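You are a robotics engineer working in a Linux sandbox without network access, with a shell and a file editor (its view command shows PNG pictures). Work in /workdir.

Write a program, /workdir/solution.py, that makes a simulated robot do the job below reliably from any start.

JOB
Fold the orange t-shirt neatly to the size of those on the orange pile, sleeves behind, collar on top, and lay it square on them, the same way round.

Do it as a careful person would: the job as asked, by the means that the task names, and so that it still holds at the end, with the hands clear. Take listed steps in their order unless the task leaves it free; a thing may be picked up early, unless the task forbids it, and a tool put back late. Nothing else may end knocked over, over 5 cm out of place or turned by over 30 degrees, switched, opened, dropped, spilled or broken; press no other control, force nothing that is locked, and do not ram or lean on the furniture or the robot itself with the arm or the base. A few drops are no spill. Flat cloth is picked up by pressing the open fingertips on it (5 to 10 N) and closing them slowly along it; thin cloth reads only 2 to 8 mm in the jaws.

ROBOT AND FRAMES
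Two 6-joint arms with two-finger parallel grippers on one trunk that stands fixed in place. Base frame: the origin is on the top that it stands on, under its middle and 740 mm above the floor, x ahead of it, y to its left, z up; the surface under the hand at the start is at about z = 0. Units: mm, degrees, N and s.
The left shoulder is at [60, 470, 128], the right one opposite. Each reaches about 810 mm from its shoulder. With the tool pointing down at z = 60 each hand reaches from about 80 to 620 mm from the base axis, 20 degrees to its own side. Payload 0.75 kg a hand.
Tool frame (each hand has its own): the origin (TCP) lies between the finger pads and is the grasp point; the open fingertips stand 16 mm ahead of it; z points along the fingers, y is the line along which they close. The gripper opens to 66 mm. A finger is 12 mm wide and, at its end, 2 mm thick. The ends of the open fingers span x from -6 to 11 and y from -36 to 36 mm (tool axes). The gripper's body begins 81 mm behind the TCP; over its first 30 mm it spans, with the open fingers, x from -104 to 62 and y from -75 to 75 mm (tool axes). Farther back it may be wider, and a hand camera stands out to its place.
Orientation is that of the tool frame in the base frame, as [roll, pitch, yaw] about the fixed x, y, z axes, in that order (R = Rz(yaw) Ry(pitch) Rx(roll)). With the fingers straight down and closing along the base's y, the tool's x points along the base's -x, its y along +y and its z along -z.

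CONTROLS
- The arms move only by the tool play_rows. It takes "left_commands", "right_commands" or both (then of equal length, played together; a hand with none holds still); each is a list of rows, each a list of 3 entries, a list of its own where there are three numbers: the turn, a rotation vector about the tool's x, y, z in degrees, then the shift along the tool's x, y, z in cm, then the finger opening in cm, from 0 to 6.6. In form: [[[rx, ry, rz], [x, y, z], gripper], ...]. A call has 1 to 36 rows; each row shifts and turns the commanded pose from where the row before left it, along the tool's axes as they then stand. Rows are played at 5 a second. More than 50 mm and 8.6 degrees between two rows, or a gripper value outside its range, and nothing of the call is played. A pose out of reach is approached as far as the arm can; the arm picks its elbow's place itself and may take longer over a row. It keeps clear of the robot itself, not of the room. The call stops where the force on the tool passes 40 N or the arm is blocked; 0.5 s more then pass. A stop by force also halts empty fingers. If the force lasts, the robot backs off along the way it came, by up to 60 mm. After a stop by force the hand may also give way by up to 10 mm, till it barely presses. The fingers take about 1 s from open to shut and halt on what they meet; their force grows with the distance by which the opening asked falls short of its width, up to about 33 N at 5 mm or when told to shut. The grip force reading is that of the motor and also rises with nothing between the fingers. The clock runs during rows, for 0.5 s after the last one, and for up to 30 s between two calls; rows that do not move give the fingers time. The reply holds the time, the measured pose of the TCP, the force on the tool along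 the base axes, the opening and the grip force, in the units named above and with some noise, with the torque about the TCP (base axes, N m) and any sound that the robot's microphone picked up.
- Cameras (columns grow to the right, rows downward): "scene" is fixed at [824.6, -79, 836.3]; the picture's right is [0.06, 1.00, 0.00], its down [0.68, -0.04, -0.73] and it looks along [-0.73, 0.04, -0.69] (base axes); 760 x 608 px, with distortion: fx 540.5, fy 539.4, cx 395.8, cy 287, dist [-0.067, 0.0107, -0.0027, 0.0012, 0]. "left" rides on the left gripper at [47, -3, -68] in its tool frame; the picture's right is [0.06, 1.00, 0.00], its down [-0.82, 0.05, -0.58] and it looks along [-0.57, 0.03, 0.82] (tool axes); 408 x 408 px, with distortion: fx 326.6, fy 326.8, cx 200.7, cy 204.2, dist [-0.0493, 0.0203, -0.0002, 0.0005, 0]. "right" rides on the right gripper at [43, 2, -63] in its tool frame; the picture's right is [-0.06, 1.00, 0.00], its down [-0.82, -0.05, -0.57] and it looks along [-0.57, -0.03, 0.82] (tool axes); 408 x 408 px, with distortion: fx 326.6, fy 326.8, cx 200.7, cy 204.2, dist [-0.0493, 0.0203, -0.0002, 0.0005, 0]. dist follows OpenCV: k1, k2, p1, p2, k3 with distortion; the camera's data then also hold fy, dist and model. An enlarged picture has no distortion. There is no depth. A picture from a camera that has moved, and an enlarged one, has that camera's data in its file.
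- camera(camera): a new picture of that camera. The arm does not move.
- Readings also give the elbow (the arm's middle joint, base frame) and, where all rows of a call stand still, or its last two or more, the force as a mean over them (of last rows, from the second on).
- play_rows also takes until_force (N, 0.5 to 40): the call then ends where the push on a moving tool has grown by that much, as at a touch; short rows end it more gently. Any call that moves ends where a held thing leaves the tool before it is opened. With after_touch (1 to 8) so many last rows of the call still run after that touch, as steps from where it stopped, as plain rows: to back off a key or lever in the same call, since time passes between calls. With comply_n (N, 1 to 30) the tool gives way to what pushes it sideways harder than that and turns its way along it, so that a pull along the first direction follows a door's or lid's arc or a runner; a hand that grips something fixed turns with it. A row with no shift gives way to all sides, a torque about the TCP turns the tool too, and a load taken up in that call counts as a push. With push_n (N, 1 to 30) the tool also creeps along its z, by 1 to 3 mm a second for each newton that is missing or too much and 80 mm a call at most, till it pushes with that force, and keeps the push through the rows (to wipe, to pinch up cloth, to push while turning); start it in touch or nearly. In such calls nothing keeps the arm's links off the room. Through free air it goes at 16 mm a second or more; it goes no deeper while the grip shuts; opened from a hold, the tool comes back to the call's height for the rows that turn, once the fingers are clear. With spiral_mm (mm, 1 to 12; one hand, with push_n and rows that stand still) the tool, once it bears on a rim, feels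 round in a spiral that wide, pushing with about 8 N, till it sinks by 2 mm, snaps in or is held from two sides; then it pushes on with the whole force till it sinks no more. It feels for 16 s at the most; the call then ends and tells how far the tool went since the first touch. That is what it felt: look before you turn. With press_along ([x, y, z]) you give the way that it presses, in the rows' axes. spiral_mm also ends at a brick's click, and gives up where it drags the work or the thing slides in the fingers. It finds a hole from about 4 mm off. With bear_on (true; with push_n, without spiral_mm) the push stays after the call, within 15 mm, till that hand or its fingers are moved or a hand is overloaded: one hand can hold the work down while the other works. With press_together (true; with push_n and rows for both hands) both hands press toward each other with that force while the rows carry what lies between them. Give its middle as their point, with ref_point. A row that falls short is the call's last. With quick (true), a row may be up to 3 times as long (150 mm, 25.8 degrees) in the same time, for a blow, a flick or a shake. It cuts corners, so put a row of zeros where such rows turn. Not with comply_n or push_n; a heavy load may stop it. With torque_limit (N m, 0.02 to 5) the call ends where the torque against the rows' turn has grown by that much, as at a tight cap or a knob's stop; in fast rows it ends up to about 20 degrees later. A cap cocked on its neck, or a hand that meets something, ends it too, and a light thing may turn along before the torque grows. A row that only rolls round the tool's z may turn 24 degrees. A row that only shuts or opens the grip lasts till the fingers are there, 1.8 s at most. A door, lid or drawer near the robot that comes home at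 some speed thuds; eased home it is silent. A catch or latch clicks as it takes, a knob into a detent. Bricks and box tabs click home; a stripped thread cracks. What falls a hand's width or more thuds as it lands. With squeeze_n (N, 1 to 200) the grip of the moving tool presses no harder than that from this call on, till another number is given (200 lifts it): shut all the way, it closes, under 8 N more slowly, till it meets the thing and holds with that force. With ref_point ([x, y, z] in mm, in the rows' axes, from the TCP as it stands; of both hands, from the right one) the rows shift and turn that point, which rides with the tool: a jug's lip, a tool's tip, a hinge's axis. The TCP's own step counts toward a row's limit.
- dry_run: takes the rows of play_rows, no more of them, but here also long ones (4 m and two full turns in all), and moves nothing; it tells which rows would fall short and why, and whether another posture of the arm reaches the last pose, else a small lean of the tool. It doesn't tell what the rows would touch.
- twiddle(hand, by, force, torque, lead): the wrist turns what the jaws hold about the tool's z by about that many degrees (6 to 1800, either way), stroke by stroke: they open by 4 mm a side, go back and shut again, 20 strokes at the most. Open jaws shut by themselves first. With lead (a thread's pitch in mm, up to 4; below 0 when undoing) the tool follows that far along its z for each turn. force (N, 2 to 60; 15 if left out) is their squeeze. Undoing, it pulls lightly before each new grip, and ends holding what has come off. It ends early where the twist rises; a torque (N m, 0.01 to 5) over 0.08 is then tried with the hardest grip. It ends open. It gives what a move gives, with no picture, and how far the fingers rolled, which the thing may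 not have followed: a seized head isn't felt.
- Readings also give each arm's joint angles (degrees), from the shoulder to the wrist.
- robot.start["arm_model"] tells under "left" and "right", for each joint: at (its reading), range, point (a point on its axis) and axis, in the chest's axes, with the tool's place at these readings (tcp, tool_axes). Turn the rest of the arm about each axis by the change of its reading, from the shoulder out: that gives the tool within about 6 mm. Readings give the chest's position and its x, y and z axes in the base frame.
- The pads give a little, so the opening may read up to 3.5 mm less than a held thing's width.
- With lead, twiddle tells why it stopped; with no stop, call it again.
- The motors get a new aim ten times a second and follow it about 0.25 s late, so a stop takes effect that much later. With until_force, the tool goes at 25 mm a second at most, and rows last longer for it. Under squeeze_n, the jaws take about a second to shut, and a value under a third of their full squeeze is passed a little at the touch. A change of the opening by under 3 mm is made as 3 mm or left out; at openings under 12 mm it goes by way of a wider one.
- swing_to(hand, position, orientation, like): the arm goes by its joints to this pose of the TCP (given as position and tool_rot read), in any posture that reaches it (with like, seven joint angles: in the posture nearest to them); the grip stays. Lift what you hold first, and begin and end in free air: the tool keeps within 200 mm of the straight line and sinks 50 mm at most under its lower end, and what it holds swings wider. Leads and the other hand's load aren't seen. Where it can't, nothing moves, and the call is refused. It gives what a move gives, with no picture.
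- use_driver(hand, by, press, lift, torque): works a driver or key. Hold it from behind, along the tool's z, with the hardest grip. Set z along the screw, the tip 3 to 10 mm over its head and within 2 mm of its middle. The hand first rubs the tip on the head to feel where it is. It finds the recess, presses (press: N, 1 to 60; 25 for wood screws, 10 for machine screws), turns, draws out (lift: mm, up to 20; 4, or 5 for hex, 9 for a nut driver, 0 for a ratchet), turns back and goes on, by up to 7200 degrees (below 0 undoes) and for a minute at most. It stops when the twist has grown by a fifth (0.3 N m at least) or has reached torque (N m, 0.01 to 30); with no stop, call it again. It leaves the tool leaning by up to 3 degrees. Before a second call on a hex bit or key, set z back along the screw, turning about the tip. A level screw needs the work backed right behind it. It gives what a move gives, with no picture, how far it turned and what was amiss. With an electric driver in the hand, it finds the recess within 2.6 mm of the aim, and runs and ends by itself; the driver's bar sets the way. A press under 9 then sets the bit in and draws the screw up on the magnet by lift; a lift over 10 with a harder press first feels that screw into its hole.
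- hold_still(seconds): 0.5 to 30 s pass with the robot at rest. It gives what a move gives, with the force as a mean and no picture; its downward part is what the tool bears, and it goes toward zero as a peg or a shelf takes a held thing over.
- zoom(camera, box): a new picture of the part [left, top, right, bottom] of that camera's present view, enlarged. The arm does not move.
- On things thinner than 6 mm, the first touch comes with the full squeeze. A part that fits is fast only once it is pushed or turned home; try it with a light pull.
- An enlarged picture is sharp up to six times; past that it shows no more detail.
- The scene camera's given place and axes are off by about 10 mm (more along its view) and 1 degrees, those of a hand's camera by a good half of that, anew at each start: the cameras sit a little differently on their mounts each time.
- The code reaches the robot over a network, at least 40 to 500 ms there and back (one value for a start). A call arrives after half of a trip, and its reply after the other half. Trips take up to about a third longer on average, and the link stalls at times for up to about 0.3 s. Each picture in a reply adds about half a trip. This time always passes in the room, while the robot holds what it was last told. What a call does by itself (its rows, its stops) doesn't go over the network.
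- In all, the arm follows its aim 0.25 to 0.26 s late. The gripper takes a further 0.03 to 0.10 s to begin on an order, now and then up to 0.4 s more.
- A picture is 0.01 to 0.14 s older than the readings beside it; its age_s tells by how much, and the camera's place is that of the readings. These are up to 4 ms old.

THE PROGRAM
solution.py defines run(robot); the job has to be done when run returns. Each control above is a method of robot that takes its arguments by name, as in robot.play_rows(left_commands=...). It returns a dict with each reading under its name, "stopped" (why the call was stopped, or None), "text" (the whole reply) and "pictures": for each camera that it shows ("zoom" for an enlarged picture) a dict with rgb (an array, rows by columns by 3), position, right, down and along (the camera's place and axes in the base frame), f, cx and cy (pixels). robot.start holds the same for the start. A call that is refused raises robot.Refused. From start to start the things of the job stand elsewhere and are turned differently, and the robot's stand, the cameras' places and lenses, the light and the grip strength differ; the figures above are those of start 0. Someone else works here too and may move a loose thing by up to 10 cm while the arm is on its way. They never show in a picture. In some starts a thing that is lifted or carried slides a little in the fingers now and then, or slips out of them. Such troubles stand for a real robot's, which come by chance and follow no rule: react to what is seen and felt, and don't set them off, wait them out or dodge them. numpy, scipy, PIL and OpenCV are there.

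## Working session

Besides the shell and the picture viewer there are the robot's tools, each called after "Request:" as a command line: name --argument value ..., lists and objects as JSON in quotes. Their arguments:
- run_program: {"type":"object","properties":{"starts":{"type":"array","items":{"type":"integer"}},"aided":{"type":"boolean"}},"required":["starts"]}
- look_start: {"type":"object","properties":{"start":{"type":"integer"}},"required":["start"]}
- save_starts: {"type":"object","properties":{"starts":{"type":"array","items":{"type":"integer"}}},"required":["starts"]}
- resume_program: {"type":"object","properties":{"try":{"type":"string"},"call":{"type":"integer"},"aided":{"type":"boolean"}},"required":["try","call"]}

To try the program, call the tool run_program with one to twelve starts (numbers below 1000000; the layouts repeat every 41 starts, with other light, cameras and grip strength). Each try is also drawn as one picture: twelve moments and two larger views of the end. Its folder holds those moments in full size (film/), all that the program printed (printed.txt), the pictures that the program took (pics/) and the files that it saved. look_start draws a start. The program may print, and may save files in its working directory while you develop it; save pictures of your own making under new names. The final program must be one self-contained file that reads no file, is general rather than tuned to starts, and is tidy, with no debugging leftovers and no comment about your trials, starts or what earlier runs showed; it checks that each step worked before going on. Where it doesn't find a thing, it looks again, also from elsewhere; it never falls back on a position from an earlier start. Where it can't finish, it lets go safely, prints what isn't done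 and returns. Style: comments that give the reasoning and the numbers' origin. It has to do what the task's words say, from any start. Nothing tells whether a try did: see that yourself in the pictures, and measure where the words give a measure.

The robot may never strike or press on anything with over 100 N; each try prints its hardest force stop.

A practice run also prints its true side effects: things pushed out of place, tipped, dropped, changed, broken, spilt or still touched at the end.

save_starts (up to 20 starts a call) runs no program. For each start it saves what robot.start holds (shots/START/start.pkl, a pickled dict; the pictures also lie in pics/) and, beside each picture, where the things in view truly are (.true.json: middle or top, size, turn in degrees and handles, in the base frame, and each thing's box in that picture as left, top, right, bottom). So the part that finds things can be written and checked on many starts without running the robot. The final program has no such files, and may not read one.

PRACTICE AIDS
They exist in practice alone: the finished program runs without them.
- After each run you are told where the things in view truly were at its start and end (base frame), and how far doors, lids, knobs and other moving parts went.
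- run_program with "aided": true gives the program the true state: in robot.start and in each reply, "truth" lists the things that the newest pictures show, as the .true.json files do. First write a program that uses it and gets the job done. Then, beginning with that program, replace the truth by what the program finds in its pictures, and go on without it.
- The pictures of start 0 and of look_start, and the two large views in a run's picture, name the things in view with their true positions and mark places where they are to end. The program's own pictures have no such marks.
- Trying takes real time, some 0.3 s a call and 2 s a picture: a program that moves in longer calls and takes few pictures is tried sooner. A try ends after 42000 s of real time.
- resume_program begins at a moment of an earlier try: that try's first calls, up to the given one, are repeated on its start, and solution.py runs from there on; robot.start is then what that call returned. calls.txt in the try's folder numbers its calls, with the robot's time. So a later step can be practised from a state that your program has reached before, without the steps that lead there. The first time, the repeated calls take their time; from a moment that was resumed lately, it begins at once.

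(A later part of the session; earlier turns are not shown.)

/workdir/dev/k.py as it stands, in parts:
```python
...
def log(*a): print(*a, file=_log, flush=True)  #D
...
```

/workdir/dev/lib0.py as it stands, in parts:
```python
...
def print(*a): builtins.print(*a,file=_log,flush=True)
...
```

View /tmp/a.png

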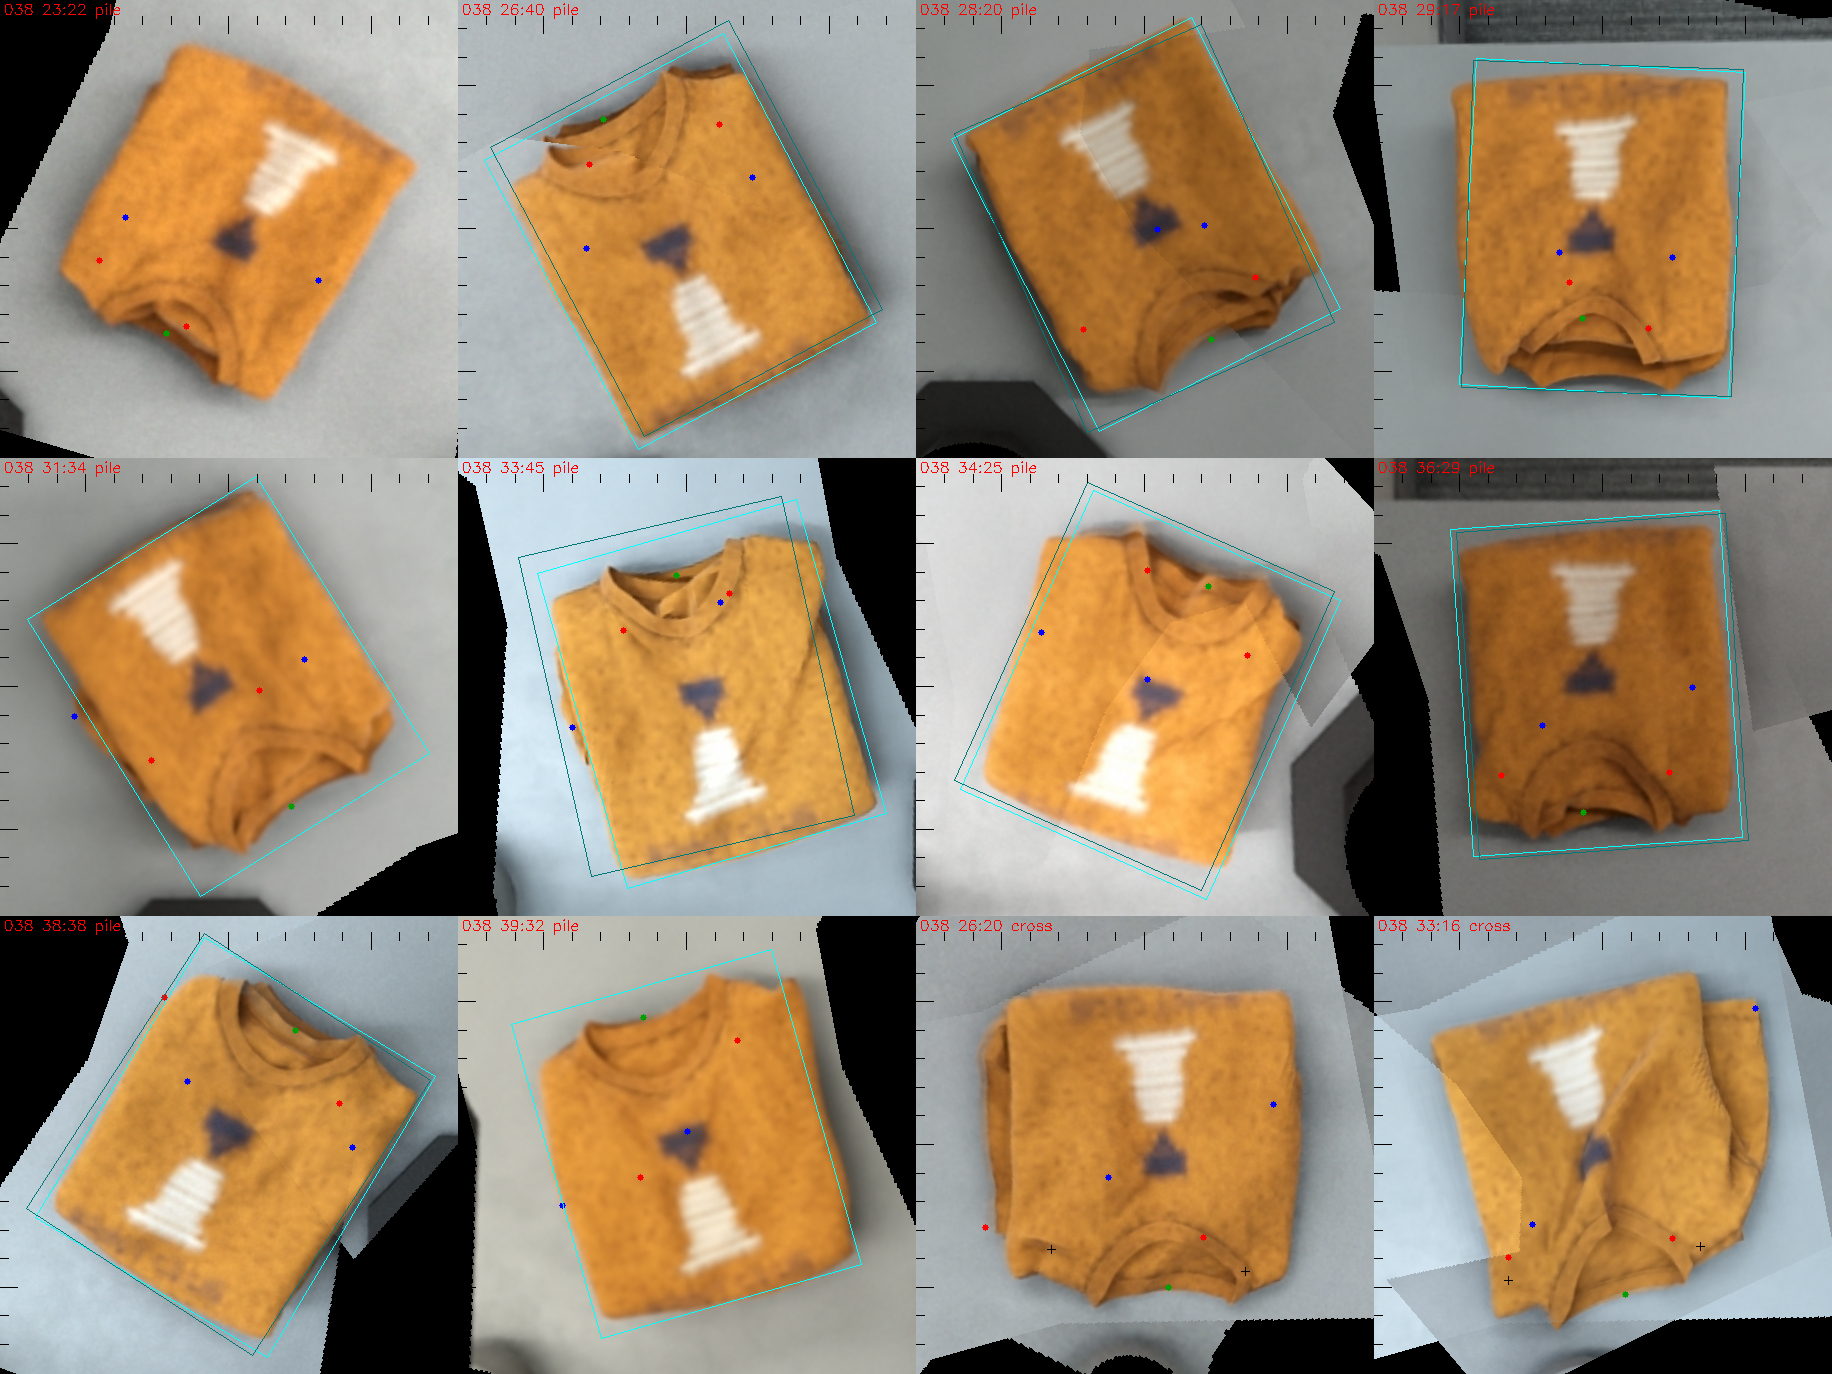

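```bash
cd /workdir/dev; grep -n -A12 "CARRY cross" ../runs/038_start33/log.txt | cut -c1-250 | grep -v "w 65\|w 66" ; grep -h "shoulders" ../runs/038_start33/log.txt | cut -c1-250; grep -n -B12 -A3 "no way to the cloth" ../runs/038_start39/log.txt | cut -c1-250; python big.py 1.0 290 4 038_start33:23,24,25,33,34 038_start39:9,10 038_start14:12
```

```text
348:CARRY cross 0.38 {'left': (array([ 520.3,   98.8,    0. , -264.1]), array([ 102.8,   55.8,   22. , -264.1])), 'right': (array([ 524.3,  -37.5,    0. , -264.1]), array([ 126.7,  -78.5,   22. , -264.1]))}
349-  play t=702.0 rows 21 sim 5.4 real 3 l tip [524.6  97.1  86. ] err [ 4.2 -1.9  1.1] F [0.8 0.1 2.2] w 44.0/0
350-  play t=706.4 rows 19 sim 4.4 real 3 r tip [524.7 -36.8  84.7] err [ 0.2  1.  -0.3] F [-1.4 -0.9  1.8] w 44.0/0
351-  play t=707.5 rows 2 sim 1.1 real 3 l tip [521.3  97.2  31.6] err [ 0.9 -1.8  3.7] F [ 0.8 -0.7  2.6] w 44.0/0 r tip [524.9 -36.   30.5] err [0.3 1.7 2.6] F [0.3 0.7 1.8] w 44.0/0
352-  play t=708.7 rows 3 sim 1.2 real 20 l tip [518.2  97.9   5.8] err [ 2.6 -5.4 12.5] F [-0.5  0.1  9.2] w 44.2/1 r tip [523.1 -35.5   7. ] err [ 2.5  6.6 12.5] F [3.9 2.5 9.7] w 44.2/1
353-  play t=714.4 rows 1 sim 5.7 real 134 l tip [516.1  94.1   5.5] err [ 0.6 -9.1 12.1] F [0.1 0.2 9.5] w 6.7/5 r tip [521.3 -33.1   6.9] err [ 0.7  8.8 12.3] F [1.3 3.1 7.8] w 3.9/5
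354-pinched [('left', array([516.1,  94.1,   5.5]), array([520.3,  98.8,  -0. ]), 6.7), ('right', array([521.3, -33.1,   6.9]), array([524.3, -37.5,  -0. ]), 3.9)]
355-  play t=720.4 rows 27 sim 6.0 real 97 l tip [103.2  53.   26.6] err [ 0.2 -2.8  4.4] F [-0.6 -1.   4.2] w 5.6/4 r tip [127.8 -80.   18.4] err [ 1.3 -1.8 -3.8] F [-1.1  1.   3.7] w 2.5/3
356-  play t=721.7 rows 1 sim 1.3 real 22 l tip [103.6  53.9  26.1] err [ 0.7 -1.9  4. ] F [ 0.7 -1.1  2.9] w 27.7/0 r tip [128.  -80.   17.6] err [ 1.5 -1.8 -4.6] F [-1.5  1.3  2.7] w 27.4/0
357-  play t=723.4 rows 5 sim 1.7 real 27 l tip [97.9 77.5 97.1] err [ 6.   2.9 -7.6] F [ 0.3 -0.4 -3.9] w 27.7/0 r tip [116.  -97.2  92.4] err [  5.3  -3.9 -13. ] F [ 1.3 -0.3 -4.9] w 27.4/0
--
531:CARRY cross 0.16 {'left': (array([538.7,  51.3,   0. ,  89.4]), array([105.5,  55.9,  22. ,  89.4])), 'right': (array([520.3, -84.5,   0. ,  89.4]), array([121.1, -80.3,  22. ,  89.4]))}
532-  play t=1095.5 rows 23 sim 5.6 real 3 l tip [542.   52.6  81.9] err [ 3.3  1.2 -3. ] F [-2.2  1.7  1. ] w 44.0/0
533-  play t=1099.8 rows 18 sim 4.3 real 3 r tip [521.4 -84.7  88.6] err [0.8 0.1 3.7] F [ 0.9 -0.1  2.2] w 44.0/0
534-  play t=1100.8 rows 2 sim 1.0 real 2 l tip [541.   53.1  29.5] err [2.1 1.7 1.6] F [ 0.8 -0.4  1.7] w 44.0/0 r tip [522.5 -82.7  31.4] err [2.  2.1 3.6] F [1.3 1.4 3.2] w 44.0/0
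535-  play t=1102.1 rows 3 sim 1.3 real 9 l tip [538.6  51.7   5.3] err [ 5.7 -0.7  9.9] F [ 6.  -2.1 10.4] w 44.2/0 r tip [519.3 -84.8   6.8] err [ 4.9  4.7 13.3] F [ 4.   1.7 11.3] w 44.5/1
536-  play t=1107.8 rows 1 sim 5.7 real 70 l tip [533.9  45.5   5.4] err [ 1.1 -6.8  9.9] F [ 3.4 -2.4 10.1] w 2.8/2 r tip [517.2 -83.7   6.7] err [ 2.7  5.7 13.2] F [-3.1 -0.2  8.8] w 3.1/22
537-pinched [('left', array([533.9,  45.5,   5.4]), array([538.7,  51.3,  -0. ]), 2.8), ('right', array([517.2, -83.7,   6.7]), array([520.3, -84.5,  -0. ]), 3.1)]
538-  play t=1114.0 rows 28 sim 6.2 real 76 l tip [107.   56.8  24.5] err [1.4 0.9 2.5] F [-1.3 -0.9  3.4] w 0.0/17 r tip [122.2 -79.   20.5] err [ 1.2  1.1 -1.7] F [-0.6  0.8  2.6] w 3.1/22
539-BLOCKED no cloth in the fingers
540-  play t=1115.3 rows 1 sim 1.3 real 12 l tip [107.4  57.2  23.6] err [1.8 1.3 1.6] F [-1.1 -0.5  2. ] w 28.0/0 r tip [122.6 -79.   19.6] err [ 1.6  1.1 -2.6] F [-1.4  0.8  3.4] w 28.0/0
541-  play t=1117.0 rows 5 sim 1.7 real 16 l tip [101.1  79.3  96.5] err [ 5.7  3.4 -7. ] F [ 0.1 -0.3 -3.8] w 28.0/0 r tip [ 113.1 -102.    96.3] err [  5.3  -5.8 -10.6] F [ 1.7  0.2 -4.7] w 28.0/0
--
712:CARRY cross 0.13 {'left': (array([ 522.7,   94.7,    0. , -266.3]), array([ 115.8,   68.4,   22. , -266.3])), 'right': (array([ 545.4,  -40.1,    0. , -266.3]), array([ 110.6,  -68.2,   22. , -266.3]))}
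713-  play t=1497.0 rows 15 sim 3.9 real 2 l tip [525.7  92.9  84.5] err [ 3.  -1.9 -0.3] F [ 0.8 -1.   2.1] w 43.7/0
714-  play t=1502.3 rows 23 sim 5.3 real 3 r tip [544.3 -36.3  85. ] err [-1.3  4.2  0.2] F [-13.3  -6.7  -1.4] w 43.7/0
715-  play t=1503.4 rows 2 sim 1.1 real 1 l tip [526.9  91.6  28.7] err [ 4.2 -3.3  0.9] F [ 1.5 -0.6  1.5] w 43.7/0 r tip [548.5 -40.   33.1] err [2.8 0.3 5.3] F [1.2 1.4 2.8] w 43.7/0
716-  play t=1504.6 rows 3 sim 1.2 real 6 l tip [518.5  96.1   5.2] err [ 3.9 -4.6  9. ] F [ 3.6 -0.7 11. ] w 44.2/0 r tip [545.8 -40.6   7. ] err [ 6.8  2.7 15.3] F [ 6.5  1.6 10.1] w 44.2/1
717-  play t=1510.3 rows 1 sim 5.7 real 46 l tip [516.9  93.2   5.5] err [ 2.4 -7.4  9.2] F [ 2.4 -3.   8.2] w 5.9/6 r tip [540.8 -34.8   6.5] err [ 1.8  8.5 14.8] F [4.8 2.4 9.8] w 0.0/18
718-BLOCKED no cloth in the fingers
719-  play t=1511.6 rows 1 sim 1.3 real 10 l tip [520.4  96.5   5.5] err [ 5.7 -4.   9.2] F [ 2.8 -1.1  7.6] w 27.7/0 r tip [545.4 -38.2   7. ] err [ 6.3  5.  15.3] F [0.6 0.8 6.8] w 27.4/0
720-  play t=1513.3 rows 5 sim 1.7 real 12 l tip [510.9 117.5  67.5] err [ -1.9  -0.  -18.1] F [ 1.2 -0.1 -3.9] w 28.0/0 r tip [538.1 -58.7  62. ] err [ -1.1   1.4 -19.3] F [ 0.3  0.5 -3.4] w 28.0/0
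--
729:CARRY cross 0.13 {'left': (array([ 516.1,   97.4,    0. , -266. ]), array([ 121.5,   69.7,   22. , -266. ])), 'right': (array([ 540.6,  -37.3,    0. , -266. ]), array([ 116.,  -67.,   22., -266.]))}
730-  play t=1533.7 rows 16 sim 4.2 real 2 l tip [517.9  95.7  85.9] err [ 1.8 -1.9  1. ] F [1.6 0.1 2. ] w 44.0/0
731-  play t=1537.2 rows 14 sim 3.5 real 2 r tip [538.6 -39.8  78.8] err [-1.9 -2.  -6.2] F [-12.1  -6.8  -0.8] w 44.0/0
732-  play t=1538.2 rows 2 sim 1.0 real 1 l tip [516.5  95.4  30.8] err [ 0.3 -2.1  2.9] F [ 0.5 -0.5  2.8] w 44.0/0 r tip [545.  -40.3  31.5] err [ 4.2 -2.9  3.6] F [1.8 1.  1.3] w 44.0/0
733-  play t=1539.5 rows 3 sim 1.3 real 8 l tip [513.3  96.7   5.6] err [ 1.4 -5.5 11.6] F [ 2.   0.3 11.4] w 44.5/1 r tip [542.8 -39.7   7.3] err [ 9.8 -2.3 13.9] F [8.2 2.5 9.5] w 44.0/0
734-  play t=1541.5 rows 1 sim 2.0 real 18 l tip [509.3  93.7   5.4] err [-2.5 -8.6 11.4] F [-3.2  1.4 10.3] w 5.6/15 r tip [536.6 -34.2   6.6] err [ 3.7  3.1 13.2] F [4.7 1.8 9.6] w 2.0/21
735-pinched [('left', array([509.3,  93.7,   5.4]), array([516.1,  97.4,  -0. ]), 5.6), ('right', array([536.6, -34.2,   6.6]), array([540.6, -37.3,  -0. ]), 2.0)]
736-  play t=1548.0 rows 29 sim 6.5 real 65 l tip [121.   67.2  24. ] err [-0.5 -2.6  2. ] F [ 0.2 -0.7  3.4] w 4.5/22 r tip [116.1 -67.7  21.7] err [ 0.3 -0.9 -0.5] F [-1.6  0.3  2.8] w 2.0/22
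737-  play t=1549.3 rows 1 sim 1.3 real 12 l tip [122.2  67.4  23.2] err [ 0.7 -2.3  1.1] F [ 1.3 -1.   3.6] w 27.4/0 r tip [116.4 -68.3  21.2] err [ 0.6 -1.6 -1. ] F [-0.8  1.1  3.7] w 28.0/0
738-  play t=1551.1 rows 5 sim 1.8 real 14 l tip [111.7  90.9 100.3] err [ 2.8  3.5 -4.6] F [-0.8 -0.1 -4.6] w 27.4/0 r tip [107.  -90.3  95.1] err [  2.9  -6.6 -12. ] F [ 1.7  0.5 -4.4] w 28.0/0
  shoulders [np.float64(231.0), np.float64(221.0)] [114.5 -11.4] 5.885253197563253 [array([72., 76., 95., 95., 94., 90., 90.]), array([87., 92., 89., 89., 92., 96., 94.])]
  shoulders [np.float64(235.0), np.float64(218.0)] [119.  -12.3] -0.6097534777649105 [array([71., 84., 91., 91., 92., 91., 87.]), array([86., 89., 90., 90., 89., 95., 98.])]
  shoulders [np.float64(0.0), np.float64(0.0)] [120.2 -48.3] 6.127480098471315 [array([132., 107.,  71.,   0.,   0.,   0.,   0.]), array([ 74., 118.,  41.,   0.,   0.,   0.,   0.])]
  shoulders [np.float64(220.0), np.float64(234.0)] [123.9   0.8] 3.7060968125601947 [array([75., 96., 96., 94., 93., 93., 93.]), array([93., 95., 96., 92., 93., 94., 93.])]
  shoulders [np.float64(214.0), np.float64(229.0)] [123.9   1.7] 4.005165473007109 [array([73., 95., 96., 94., 92., 95., 98.]), array([94., 97., 96., 94., 93., 95., 98.])]
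205-  play t=417.5 rows 1 sim 0.8 real 1 l tip [244.4 185.9 459.9] err [-0.7  1.6 -2.2] F [-4.5  3.8 -8.6] w 65.5/0
206-  play t=425.4 rows 35 sim 7.9 real 5 l tip [228.1 223.8 489.7] err [-2.7 -3.1 -4.5] F [ 0.7  2.7 -6.7] w 65.5/0
207-  play t=426.1 rows 1 sim 0.7 real 0 l tip [228.2 223.8 490.1] err [-2.6 -3.1 -4.1] F [ 1.4 -3.   0.9] w 65.5/0
208-  play t=429.0 rows 10 sim 2.9 real 2 r tip [  33.3 -157.2  202.1] err [ 3.5 -2.2 -6.4] F [-1.7 -6.4 -3.9] w 65.8/0
209-  play t=429.8 rows 1 sim 0.8 real 0 r tip [  33.1 -156.8  202. ] err [ 3.3 -1.8 -6.5] F [-1.4 -6.7 -3. ] w 65.8/0
210-LOOK 9 across 3 t 429.8 06:33 [([229.0, 53.0, 10.0], 38.0, 0.62)]
211-  area 93 match 0.87 front -1 marks [None, None]
212-CARRY hem 1.00 {'left': (array([ 119.4, -109.2,    0. ,  190. ]), array([148. , 142.5,  12. ,  90. ])), 'right': (array([391.9, -61.1,   0. , 190. ]), array([ 148. , -143.5,   12. ,   90. ]))}
213-  play t=436.4 rows 27 sim 6.6 real 4 l tip [301.8 419.6 269.7] err [ 1.8 -0.4 -0.3] F [ 4.7 -1.2  3.7] w 65.5/0
214-  play t=439.0 rows 10 sim 2.6 real 2 r tip [ 301.5 -417.4  270.3] err [1.5 2.5 0.3] F [4.1 1.5 3.2] w 65.8/0
215-  play t=444.2 rows 23 sim 5.2 real 3 r tip [394.5 -66.7  81.6] err [ 2.5 -5.2 -3.4] F [-6.8 -7.9 -1.8] w 35.7/0
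216-  play t=449.4 rows 23 sim 5.2 real 3 r tip [ 303.4 -418.1  270.4] err [3.3 1.8 0.4] F [5.  1.1 3.7] w 65.8/0
217:BLOCKED no way to the cloth
218-  play t=451.1 rows 1 sim 1.7 real 1 l tip [300.8 419.7 268.6] err [ 0.9 -0.2 -1.4] F [2.8 0.3 1. ] w 19.9/0 r tip [ 302.1 -418.7  269.9] err [ 2.   1.3 -0.1] F [4.9 0.7 2.3] w 19.9/0
219-  play t=452.8 rows 5 sim 1.7 real 1 l tip [298.3 420.2 362.2] err [-1.6  0.2 -2.8] F [-4.6  0.7 -6.6] w 19.9/0 r tip [ 298.9 -419.4  364.7] err [-1.1  0.6 -0.4] F [-3.9 -0.7 -5.6] w 19.9/0
220-  play t=454.0 rows 3 sim 1.2 real 1 l tip [302.3 419.5 269.8] err [ 2.3 -0.4 -0.2] F [ 5.5 -0.7  4.4] w 65.5/0
```

View /tmp/a.png

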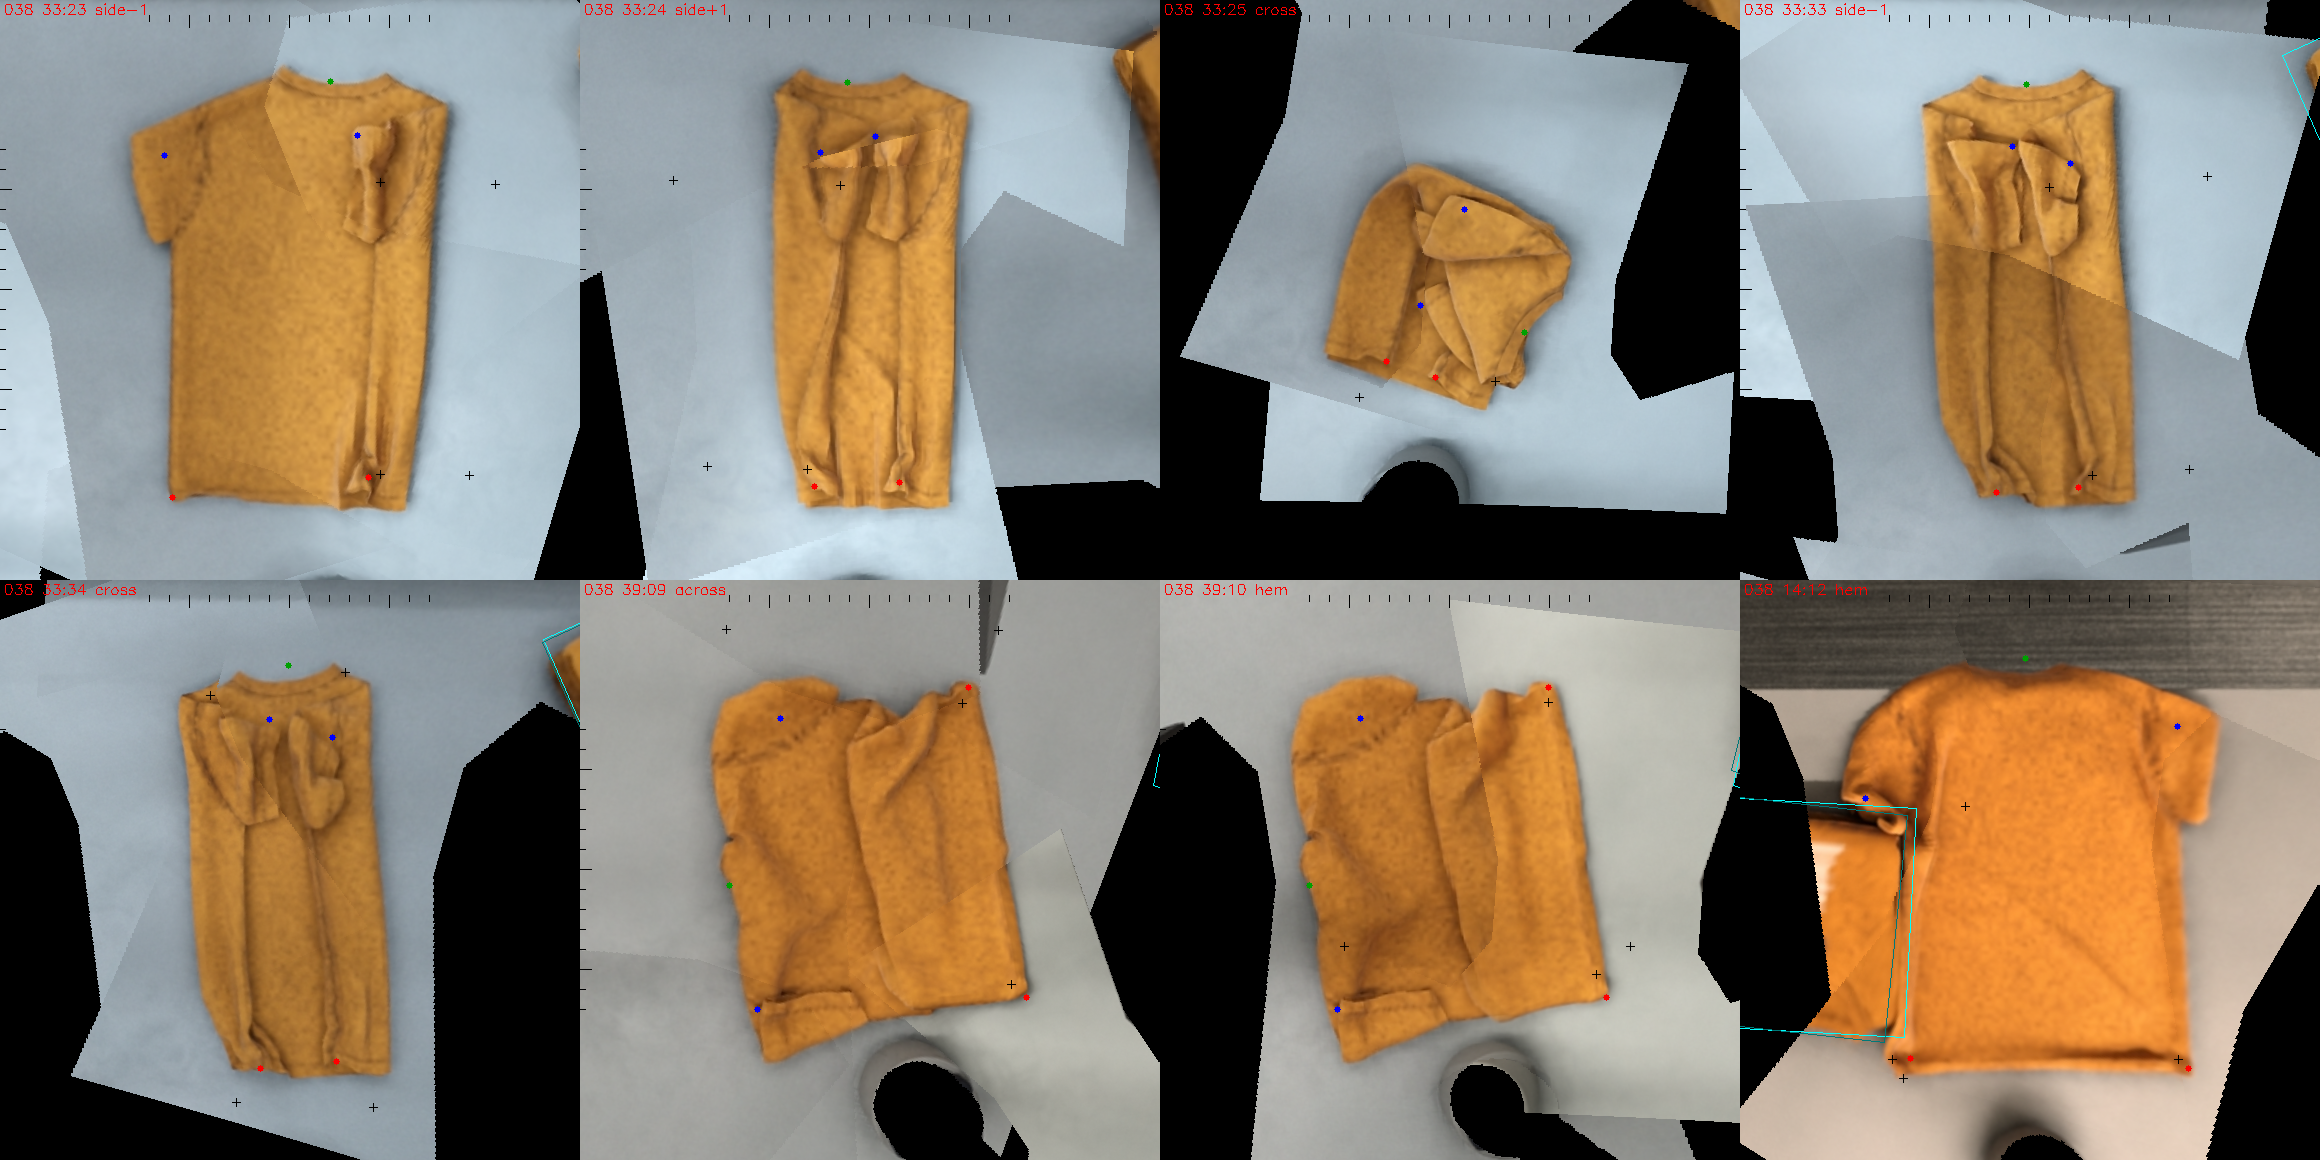

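```bash
cd /workdir/runs; for d in 038_* 034_*; do grep -B1 "^pinched" $d/log.txt | grep play | awk -v d=$d '{ if ($6>2.7) print d, $0 }' | cut -c1-220; done | head -40; grep -n " 71[0-9]\.\| 70[89]\." 038_start33/calls.txt | cut -c1-400; head -3 038_start33/calls.txt | cut -c1-300; for d in 038_* 034_*; do grep -A7 "CARRY cross" $d/log.txt | grep -B1 "^pinched" | grep play | sed -E 's/tip \[[^]]*\] err \[[^]]*\]//g' | cut -c1-150 | sed "s/^/$d/"; done
```

```text
038_start14   play t=220.4 rows 1 sim 5.6 real 72 r tip [241.1 -52.2   0.8] err [-0.9  5.7  7.5] F [-1.9 -1.6 10.5] w 3.8/7
038_start14   play t=268.9 rows 1 sim 5.7 real 108 l tip [345.2 -50.5   1.9] err [ 1.2 -3.   9.3] F [ 0.5 -0.6  7.2] w 4.6/4 r tip [ -43.4 -277.4    3.7] err [0.4 7.2 3.5] F [-0.4  2.4 13.3] w 3.5/28
038_start14   play t=398.1 rows 1 sim 5.6 real 135 r tip [ 333.7 -105.2    4.1] err [ 4.7  2.8 11.2] F [ 0.  -1.9 13.7] w 8.4/6
038_start14   play t=445.6 rows 1 sim 5.7 real 113 l tip [388.7 -87.9   3. ] err [ 1.1 -5.4  7.6] F [ 3.  -7.1  4.4] w 3.5/28 r tip [ -28.3 -259.7    4.9] err [3.4 3.2 3.9] F [ 2.9 -4.  25.5] w 7.3/14
038_start14   play t=491.2 rows 1 sim 5.2 real 105 l tip [326.5 -69.    1.4] err [ 0.3 -4.9  7.4] F [ 3.4 -7.2  7.1] w 3.5/28 r tip [ 197.4 -438.5    2.7] err [-2.7  3.3  4. ] F [-8.9  7.  24.3] w 4.3/28
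038_start14   play t=653.9 rows 1 sim 5.6 real 104 l tip [463.4 130.2   0.4] err [ 4.  -4.5 12.6] F [-2.2  2.2  8.7] w 5.7/3 r tip [ 109.8 -138.1    2.9] err [ 1.7 13.1 15. ] F [-0.2  2.3  9.6] w 3.0/28
038_start14   play t=697.9 rows 1 sim 5.6 real 75 l tip [ 89.8 -50.4   1.7] err [ 3.8 -7.1 13. ] F [-1.3  1.2  5.5] w 3.5/6 r tip [ 238.6 -494.     0.9] err [-3.6  6.   1.5] F [-13.7  -0.8  28.7] w 3.2/28
038_start14   play t=788.9 rows 1 sim 5.6 real 67 l tip [ 335.6 -115.5    3.8] err [ 5.8 -3.4 12.2] F [-1.8  4.7  4.2] w 3.8/28 r tip [ -82.6 -246.3    4.8] err [ 2.2  9.5 12.2] F [ 1.2 -1.3 21.7] w 3.8/8
038_start14   play t=830.5 rows 1 sim 5.7 real 50 r tip [ 213.  -430.1    2.8] err [ 4.4 12.   6.3] F [ 0.4  1.5 22.8] w 5.7/5
038_start14   play t=880.2 rows 1 sim 5.6 real 82 l tip [365.  -22.1   0.5] err [ 5.5 -3.5 11.3] F [ 1.8 -1.6  6.5] w 5.1/4 r tip [ -14.8 -244.4    3.8] err [ 2.8 10.7 10.1] F [-0.4  0.2 15.9] w 4.6/18
038_start14   play t=930.9 rows 1 sim 5.6 real 86 l tip [301.8 -95.6   2.1] err [ 4.5 -4.7 13.2] F [-0.2  1.5  5.7] w 4.3/5 r tip [ 240.7 -505.1    3.6] err [5.8 8.2 5.1] F [-5.9  0.1 30.1] w 4.3/28
038_start14   play t=1182.8 rows 1 sim 5.6 real 36 r tip [106.9 143.    6.2] err [ 9.7  6.8 17.4] F [1.7 7.4 7.3] w 4.1/3
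038_start14   play t=1223.8 rows 1 sim 3.2 real 32 r tip [307.7  27.4   4.6] err [-1.6  9.5 17.8] F [2.6 6.6 8.5] w 3.8/28
038_start14   play t=1318.7 rows 1 sim 5.6 real 46 r tip [291.8 -35.5   2.9] err [ 5.4  4.  16.2] F [ 0.6 -0.4  8. ] w 5.1/4
038_start14   play t=1410.9 rows 1 sim 5.7 real 49 r tip [ 348.1 -125.2    2.8] err [ 3.3  7.1 15.8] F [-0.4 -1.8 10. ] w 5.7/6
038_start14   play t=1456.2 rows 1 sim 5.6 real 47 r tip [ 340.8 -109.1    2.2] err [ 3.6  4.7 13.8] F [1.6 0.4 9.6] w 3.5/7
038_start14   play t=1551.5 rows 1 sim 5.5 real 65 l tip [141.8 -68.2   0.9] err [ 4.7 -8.4 14.3] F [ 1.  -3.7  6.5] w 5.7/3 r tip [ 337.1 -222.5    3.5] err [ 4.1  8.7 11.7] F [ 0.3 -1.4 11.9] w 7.3/6
038_start14   play t=1803.0 rows 1 sim 5.6 real 35 r tip [103.2 146.    5.4] err [ 8.9  4.8 14.9] F [ 0.4 -5.   6.7] w 4.1/10
038_start23   play t=270.9 rows 1 sim 5.9 real 98 r tip [ 268.2 -235.6   -0.2] err [ 5.8 -1.   5.1] F [ 0.7 -0.2  8.9] w 6.5/12
038_start23   play t=311.5 rows 1 sim 5.9 real 86 r tip [389.6 -90.4  -0.4] err [0.4 4.6 4.8] F [-2.5 -1.3  7.1] w 5.0/6
038_start23   play t=473.7 rows 1 sim 5.9 real 124 l tip [399.3 195.    0.6] err [ 5.1 -3.7  8.1] F [ 1.3 -2.  10.3] w 3.7/32 r tip [ 182.9 -126.6   -1.5] err [2.8 0.8 2.6] F [-0.1  0.2  5.1] w 4.3/8
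038_start23   play t=621.9 rows 1 sim 5.8 real 111 l tip [ 140.6 -144.2   -0.7] err [ 5.3  1.7 -4.2] F [ 0.6 -1.8  4. ] w 4.3/4 r tip [ 424.9 -167.4   -0.2] err [2.9 6.  7.3] F [2.3 3.6 9.9] w 2.5/31
038_start26   play t=446.5 rows 1 sim 2.8 real 61 l tip [523.1 401.7   0.6] err [6.1 0.9 7.4] F [ 3.4 -0.4  7.2] w 4.6/29 r tip [392.9  -5.9   4.1] err [ 0.3 -0.8  1.9] F [1.  3.7 8.1] w 5.0/18
038_start26   play t=545.1 rows 1 sim 5.9 real 149 l tip [549.2 245.   -0.4] err [0.2 2.4 5. ] F [ 0.1 -0.5 11.2] w 3.3/29 r tip [ 510.2 -207.     3.6] err [ 2.5 -0.1  6. ] F [-0.3  1.1  6.7] w 6.9/10
038_start26   play t=595.8 rows 1 sim 5.9 real 145 l tip [546.3 250.2  -0.4] err [-0.5  0.7  5.9] F [-1.3  1.2  9.6] w 3.6/29 r tip [ 535.  -210.3    2.4] err [ 3.2 -0.1  7.4] F [3.9 2.7 9.3] w 6.6/14
038_start26   play t=696.0 rows 1 sim 5.9 real 162 l tip [416.1 158.7   2.6] err [ 5.4  2.  10.4] F [-2.6  2.  12.8] w 5.0/6 r tip [-11.8 174.9   9.2] err [6.9 0.1 2.8] F [ 1.8  4.4 10.2] w 7.3/24
038_start26   play t=921.6 rows 1 sim 5.9 real 96 l tip [447.  157.6   4.6] err [ 1.3 -4.3  8.9] F [ 4.  -4.1 10.8] w 3.3/29 r tip [160.5 140.8   5.3] err [ 7.1 -1.9  2.7] F [ 0.1 -1.9  8. ] w 4.0/8
038_start26   play t=1014.9 rows 1 sim 5.9 real 77 l tip [506.   58.1   8.2] err [ 0.4 -3.2 10.2] F [-4.3  1.3  9. ] w 4.0/29 r tip [522.4 -76.2   5.9] err [2.4 1.9 9.8] F [0.8 2.  9.6] w 4.6/4
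038_start26   play t=1064.2 rows 1 sim 5.9 real 90 l tip [291.9 -92.5   9.8] err [7.8 5.1 7.4] F [ 2.7 -2.6 10.9] w 5.9/8
038_start26   play t=1161.1 rows 1 sim 5.9 real 70 l tip [343.9  37.7   4.1] err [5.5 4.1 7.5] F [0.3 2.3 7.3] w 5.6/5
038_start26   play t=1261.3 rows 1 sim 6.0 real 83 l tip [320.6 173.2   3.6] err [ 7.1  4.9 11.9] F [ 0.6  3.4 14.4] w 6.6/14 r tip [ 522.3 -200.5   -0.7] err [ 0.3 -0.6  6.8] F [-1.5 -0.9  9.6] w 3.6/29
038_start26   play t=1471.1 rows 1 sim 6.0 real 78 l tip [ 148.8 -152.1    7.1] err [-4.5  4.1  0.4] F [-0.9 -3.6  7.3] w 2.6/5 r tip [ 445.  -178.4    3.3] err [5.5 5.3 9.6] F [ 2.8  2.9 10.5] w 3.0/29
038_start28   play t=144.5 rows 1 sim 5.6 real 37 r tip [310.5 -66.6   4.1] err [ 7.2  2.5 13.1] F [ 1.6  0.2 13.5] w 5.7/6
038_start28   play t=220.7 rows 1 sim 5.6 real 80 l tip [402.   35.1   5.5] err [ -1.2 -10.3  16. ] F [-1.8 -0.8 12.1] w 4.4/8 r tip [ 486.7 -421.7    2.2] err [1.  6.4 6.9] F [-2.5  0.9 14.3] w 4.3/33
038_start28   play t=266.0 rows 1 sim 5.6 real 119 l tip [164.  -51.6   3.7] err [ 6.2 -3.2 13.1] F [0.5 2.4 9.8] w 3.5/32 r tip [ 517.7 -329.3    4.8] err [ 4.4  5.9 12.6] F [-1.7 -0.8 12. ] w 5.5/4
038_start29   play t=155.4 rows 1 sim 5.7 real 83 r tip [220.6  29.4   2.8] err [ 5.7  2.  11.8] F [-1.1 -5.2  7.7] w 6.3/12
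038_start29   play t=232.9 rows 1 sim 5.8 real 166 l tip [293.7 -29.    2.5] err [ 7.5 -2.5 12.2] F [ 1.3 -0.8  9.6] w 5.6/6 r tip [ 450.6 -428.3    1.2] err [-4.7  4.1  7.2] F [-11.7   0.   19.5] w 3.5/27
038_start29   play t=280.2 rows 1 sim 5.8 real 95 l tip [418.7 156.9   2.6] err [ 5.6 -2.9 11. ] F [-0.1  0.6  8.7] w 6.3/4 r tip [ 232.1 -148.1    2.7] err [6.1 2.1 9.4] F [ 2.6 -0.7 11.7] w 7.3/4
038_start29   play t=380.0 rows 1 sim 5.8 real 125 l tip [ 161.4 -147.4    4.3] err [ 3.8 -1.1  3.3] F [-1.1 -1.6  7.2] w 2.8/3 r tip [ 450.3 -162.6    4.7] err [ 3.  11.3 13.7] F [ 3.5  4.6 10.2] w 4.9/27
038_start31   play t=175.2 rows 1 sim 5.7 real 71 r tip [242.7  37.1   3.4] err [ 5.   1.9 12.9] F [-2.7 -5.7  8.3] w 6.2/6
335:335 708.7 s play_rows
336:336 714.4 s play_rows
1 2.4 s play_rows
2 3.7 s play_rows
3 3.8 s camera
038_start23  play t=661.8 rows 1 sim 1.7 real 34 l  F [ 1.2 -0.1  7.6] w 3.1/31 r  F [-1.3 -1.4  5.8] w 2.5/31
038_start26  play t=1014.9 rows 1 sim 5.9 real 77 l  F [-4.3  1.3  9. ] w 4.0/29 r  F [0.8 2.  9.6] w 4.6/4
038_start26  play t=1513.8 rows 1 sim 1.7 real 21 l  F [-3.9  0.2 10.2] w 2.0/29 r  F [-0.2  1.5 10.2] w 3.0/29
038_start28  play t=437.2 rows 1 sim 1.6 real 36 l  F [ 0.7 -1.4 11.6] w 3.5/33 r  F [-3.  -0.6 10.8] w 3.3/23
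038_start29  play t=456.2 rows 1 sim 1.5 real 28 l  F [-2.8  0.7  9.2] w 4.5/27 r  F [-3.1 -1.5 10.2] w 2.4/27
038_start31  play t=1167.0 rows 1 sim 2.0 real 18 l  F [ 1.3 -1.3 12. ] w 1.9/21 r  F [-1.7  0.5 12.2] w 4.1/13
038_start33  play t=714.4 rows 1 sim 5.7 real 134 l  F [0.1 0.2 9.5] w 6.7/5 r  F [1.3 3.1 7.8] w 3.9/5
038_start33  play t=1107.8 rows 1 sim 5.7 real 70 l  F [ 3.4 -2.4 10.1] w 2.8/2 r  F [-3.1 -0.2  8.8] w 3.1/22
038_start33  play t=1541.5 rows 1 sim 2.0 real 18 l  F [-3.2  1.4 10.3] w 5.6/15 r  F [4.7 1.8 9.6] w 2.0/21
038_start34  play t=691.8 rows 1 sim 2.5 real 45 l  F [ 0.9 -1.9  7.8] w 3.0/33 r  F [ 0.5 -1.   9.4] w 1.1/33
038_start36  play t=623.9 rows 1 sim 2.2 real 40 l  F [-3.7  1.5  9.6] w 3.5/31 r  F [0.5 1.5 8.1] w 2.0/31
038_start36  play t=914.9 rows 1 sim 1.5 real 19 l  F [ 1.5 -2.1  8.4] w 4.3/31 r  F [-1.4 -1.1  8.1] w 2.0/31
038_start38  play t=992.8 rows 1 sim 5.6 real 87 l  F [-0.4 -1.   7. ] w 4.4/7 r  F [-0.9 -0.4  8.6] w 3.2/33
038_start39  play t=956.5 rows 1 sim 2.2 real 23 l  F [ 1.1 -1.1  8.3] w 3.8/26 r  F [-0.1  1.   9.4] w 1.8/26
034_start10  play t=539.0 rows 1 sim 5.9 real 108 l  F [ 2.7 -1.7  9.4] w 3.6/33 r  F [-0.7  1.3  7.7] w 4.0/12
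034_start13  play t=744.5 rows 1 sim 5.8 real 115 l  F [-0.2 -1.   8.1] w 5.4/6 r  F [-1.3 -0.7  7.3] w 3.0/24
034_start15  play t=604.4 rows 1 sim 5.9 real 104 l  F [-1.7 -0.1  9.4] w 3.8/22 r  F [0.7 0.  9.4] w 4.5/7
034_start16  play t=529.1 rows 1 sim 1.5 real 24 l  F [-2.7  1.5  7.7] w 3.2/23 r  F [-1.8 -1.  10. ] w 3.4/23
034_start18  play t=480.6 rows 1 sim 2.5 real 49 l  F [ 1.3 -2.7  8.7] w 4.7/23 r  F [3.5 2.7 8.9] w 2.3/23
034_start19  play t=1306.0 rows 1 sim 5.8 real 74 l  F [-0.6  0.   8.9] w 5.3/7 r  F [-0.6  0.7  9. ] w 2.4/6
034_start21  play t=442.4 rows 1 sim 5.6 real 96 l  F [ 0.4 -0.6 11.1] w 3.4/33 r  F [3.4 3.1 8.7] w 5.3/4
034_start25  play t=651.3 rows 1 sim 1.5 real 26 l  F [ 3.9 -2.3 10.4] w 2.6/33 r  F [ 2.2  2.7 10.1] w 2.4/33
034_start3  play t=472.2 rows 1 sim 5.7 real 81 l  F [ 1.3 -2.3  8.4] w 3.5/33 r  F [3.9 3.6 8.4] w 3.5/11
034_start4  play t=594.0 rows 1 sim 1.9 real 32 l  F [0.9 0.1 9.7] w 4.0/27 r  F [-2.3 -1.2  9.4] w 2.2/27
034_start6  play t=602.1 rows 1 sim 1.5 real 22 l  F [ 3.7 -2.9 10.9] w 1.9/21 r  F [ 0.1  2.1 10.8] w 3.0/21
034_start6  play t=1004.3 rows 1 sim 1.5 real 20 l  F [ 3.4 -2.9 11.2] w 1.5/21 r  F [ 1.1  2.4 11.4] w 1.9/21
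034_start7  play t=609.0 rows 1 sim 1.8 real 27 l  F [ 2.1 -1.5  9.5] w 3.1/28 r  F [0.6 0.4 9.6] w 1.9/28
034_start7  play t=1035.1 rows 1 sim 1.5 real 22 l  F [ 0.2 -0.3  9.4] w 3.6/28 r  F [2.6 3.2 9.8] w 1.8/28
```

```bash
cd /workdir/runs; cat > ../dev/t22.py <<'E'
import glob,re,sys
for run in sys.argv[1:]:
  for d in sorted(glob.glob('/workdir/runs/%s_*'%run)):
    L=open(d+'/log.txt').read().split('\n')
    for i,l in enumerate(L):
        if l.startswith('  shoulders') and L[i+1].startswith('CARRY cross'):
            n=[float(x) for x in re.findall(r'float64\(([\d.]+)\)',l)]
            p=[x for x in L[i+2:i+12] if ' rows 1 ' in x][0]
            f=[x for x in L[i+2:i+40] if x.startswith('  folded')]
            print(d[-11:],'len(+1=left)',n,re.findall(r'w ([\d./]+)',p),re.findall(r'array\(\[ *([-\d.]+), *([-\d.]+), *0\. ',L[i+1]), f[0][:45] if f else '')
E
python ../dev/t22.py 038; cat ../dev/s.py | head -50
```

```text
038_start23 len(+1=left) [220.0, 226.0] ['3.1/31', '2.5/31'] [('500.1', '84.2'), ('508.8', '-51.6')]   folded 190 x 214 sticks 4 square 0.92 flaw 
038_start26 len(+1=left) [218.0, 234.0] ['4.0/29', '4.6/4'] [('506.7', '58.7'), ('523.6', '-77.2')]   folded 218 x 224 sticks 4 square 0.90 flaw 
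038_start26 len(+1=left) [223.0, 228.0] ['2.0/29', '3.0/29'] [('518.9', '68.4'), ('522.8', '-67.7')]   folded 188 x 217 sticks 3 square 0.93 flaw 
038_start28 len(+1=left) [229.0, 221.0] ['3.5/33', '3.3/23'] [('529.2', '74.4'), ('527.5', '-61.8')]   folded 184 x 228 sticks 2 square 0.91 flaw 
038_start29 len(+1=left) [233.0, 213.0] ['4.5/27', '2.4/27'] [('531.4', '76.2'), ('518.3', '-60.7')]   folded 189 x 223 sticks 4 square 0.91 flaw 
038_start31 len(+1=left) [237.0, 203.0] ['1.9/21', '4.1/13'] [('488.5', '35.5'), ('452.1', '-99.9')]   folded 183 x 218 sticks 9 square 0.83 flaw 
038_start33 len(+1=left) [231.0, 221.0] ['6.7/5', '3.9/5'] [('520.3', '98.8'), ('524.3', '-37.5')]   folded 214 x 237 sticks 16 square 0.85 flaw
038_start33 len(+1=left) [235.0, 218.0] ['2.8/2', '3.1/22'] [('538.7', '51.3'), ('520.3', '-84.5')] 
038_start33 len(+1=left) [220.0, 234.0] ['5.9/6', '0.0/18'] [('522.7', '94.7'), ('545.4', '-40.1')]   folded 192 x 219 sticks 7 square 0.91 flaw 
038_start33 len(+1=left) [214.0, 229.0] ['5.6/15', '2.0/21'] [('516.1', '97.4'), ('540.6', '-37.3')]   folded 192 x 219 sticks 7 square 0.91 flaw 
038_start34 len(+1=left) [233.0, 221.0] ['3.0/33', '1.1/33'] [('522.2', '97.7'), ('520.5', '-38.8')]   folded 184 x 209 sticks 7 square 0.88 flaw 
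038_start36 len(+1=left) [228.0, 224.0] ['3.5/31', '2.0/31'] []   folded 203 x 211 sticks 9 square 0.88 flaw 
038_start36 len(+1=left) [226.0, 224.0] ['4.3/31', '2.0/31'] [('528.1', '70.1'), ('528.4', '-65.9')]   folded 185 x 215 sticks 9 square 0.90 flaw 
038_start38 len(+1=left) [230.0, 223.0] ['4.4/7', '3.2/33'] [('520.6', '-65.5')]   folded 182 x 220 sticks 6 square 0.91 flaw 
038_start39 len(+1=left) [224.0, 231.0] ['3.8/26', '1.8/26'] [('514.6', '80.8'), ('528.8', '-54.7')]   folded 193 x 217 sticks 14 square 0.88 flaw


# ---------------------------------------------------------------------------
# How the shirt lies
# ---------------------------------------------------------------------------

# Half of the flat shirt's outline, measured on a map: x from the hem to the collar, y across.
HEM, ARMPIT, CUFF_LOW, CUFF_TOP, SHOULDER_SEAM, NECK_SIDE, NECK = HALF_OUTLINE = np.array(
    [[0, 157], [252, 159], [248, 200], [332, 246], [390, 140], [432, 53], [418, 0]], float)
PATTERN = np.vstack([HALF_OUTLINE, HALF_OUTLINE[-2::-1] * (1, -1)])
PATTERN_DISTANCE = signed_distance(polygon_mask(PATTERN))
PATTERN_MIDDLE = middle_of(PATTERN_DISTANCE < 0)


def mirrored(point, side):
    return point * np.array([1, side])


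class Lie:
    """The pattern on the table; what would lie beyond a straight fold is turned over it."""

    def __init__(self, x, y, angle, fold_angle=0.0, fold_at=5000.0):
        self.origin, self.angle = np.array([x, y]), angle
        self.up = toward(angle)
        self.axes = np.array([self.up, left_of(self.up)])
        self.normal, self.fold_at = toward(fold_angle), fold_at
        self.match = 0.0

    def on_pattern(self, points):
        return (points - self.origin) @ self.axes.T + PATTERN_MIDDLE

    def unfolded(self, pattern_points):
        return (pattern_points - PATTERN_MIDDLE) @ self.axes + self.origin

    def beyond(self, points):
        return (points - self.origin) @ self.normal - self.fold_at

    def turned_over(self, points):
        return points - 2 * self.beyond(points)[..., None] * self.normal

    def on_table(self, pattern_points):
        points = self.unfolded(pattern_points)
        return np.where(self.beyond(points)[..., None] > 0, self.turned_over(points), points)

    def layer_distances(self, points):
        return [map_value(PATTERN_DISTANCE, self.on_pattern(at)) for at in (points, self.turned_over(points))]

    def outline_distance(self, points):
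        return np.maximum(np.minimum(*self.layer_distances(points)), self.beyond(points))
```

```bash
cd /workdir/dev
python big.py 1.6 330 6 038_start32:5,6,7,8,9,11,12,13,14,15,18,19 038_start31:5,6,7,8,11,12,13,14 038_start26:8,9,10,11
```

```text
(no output)
```

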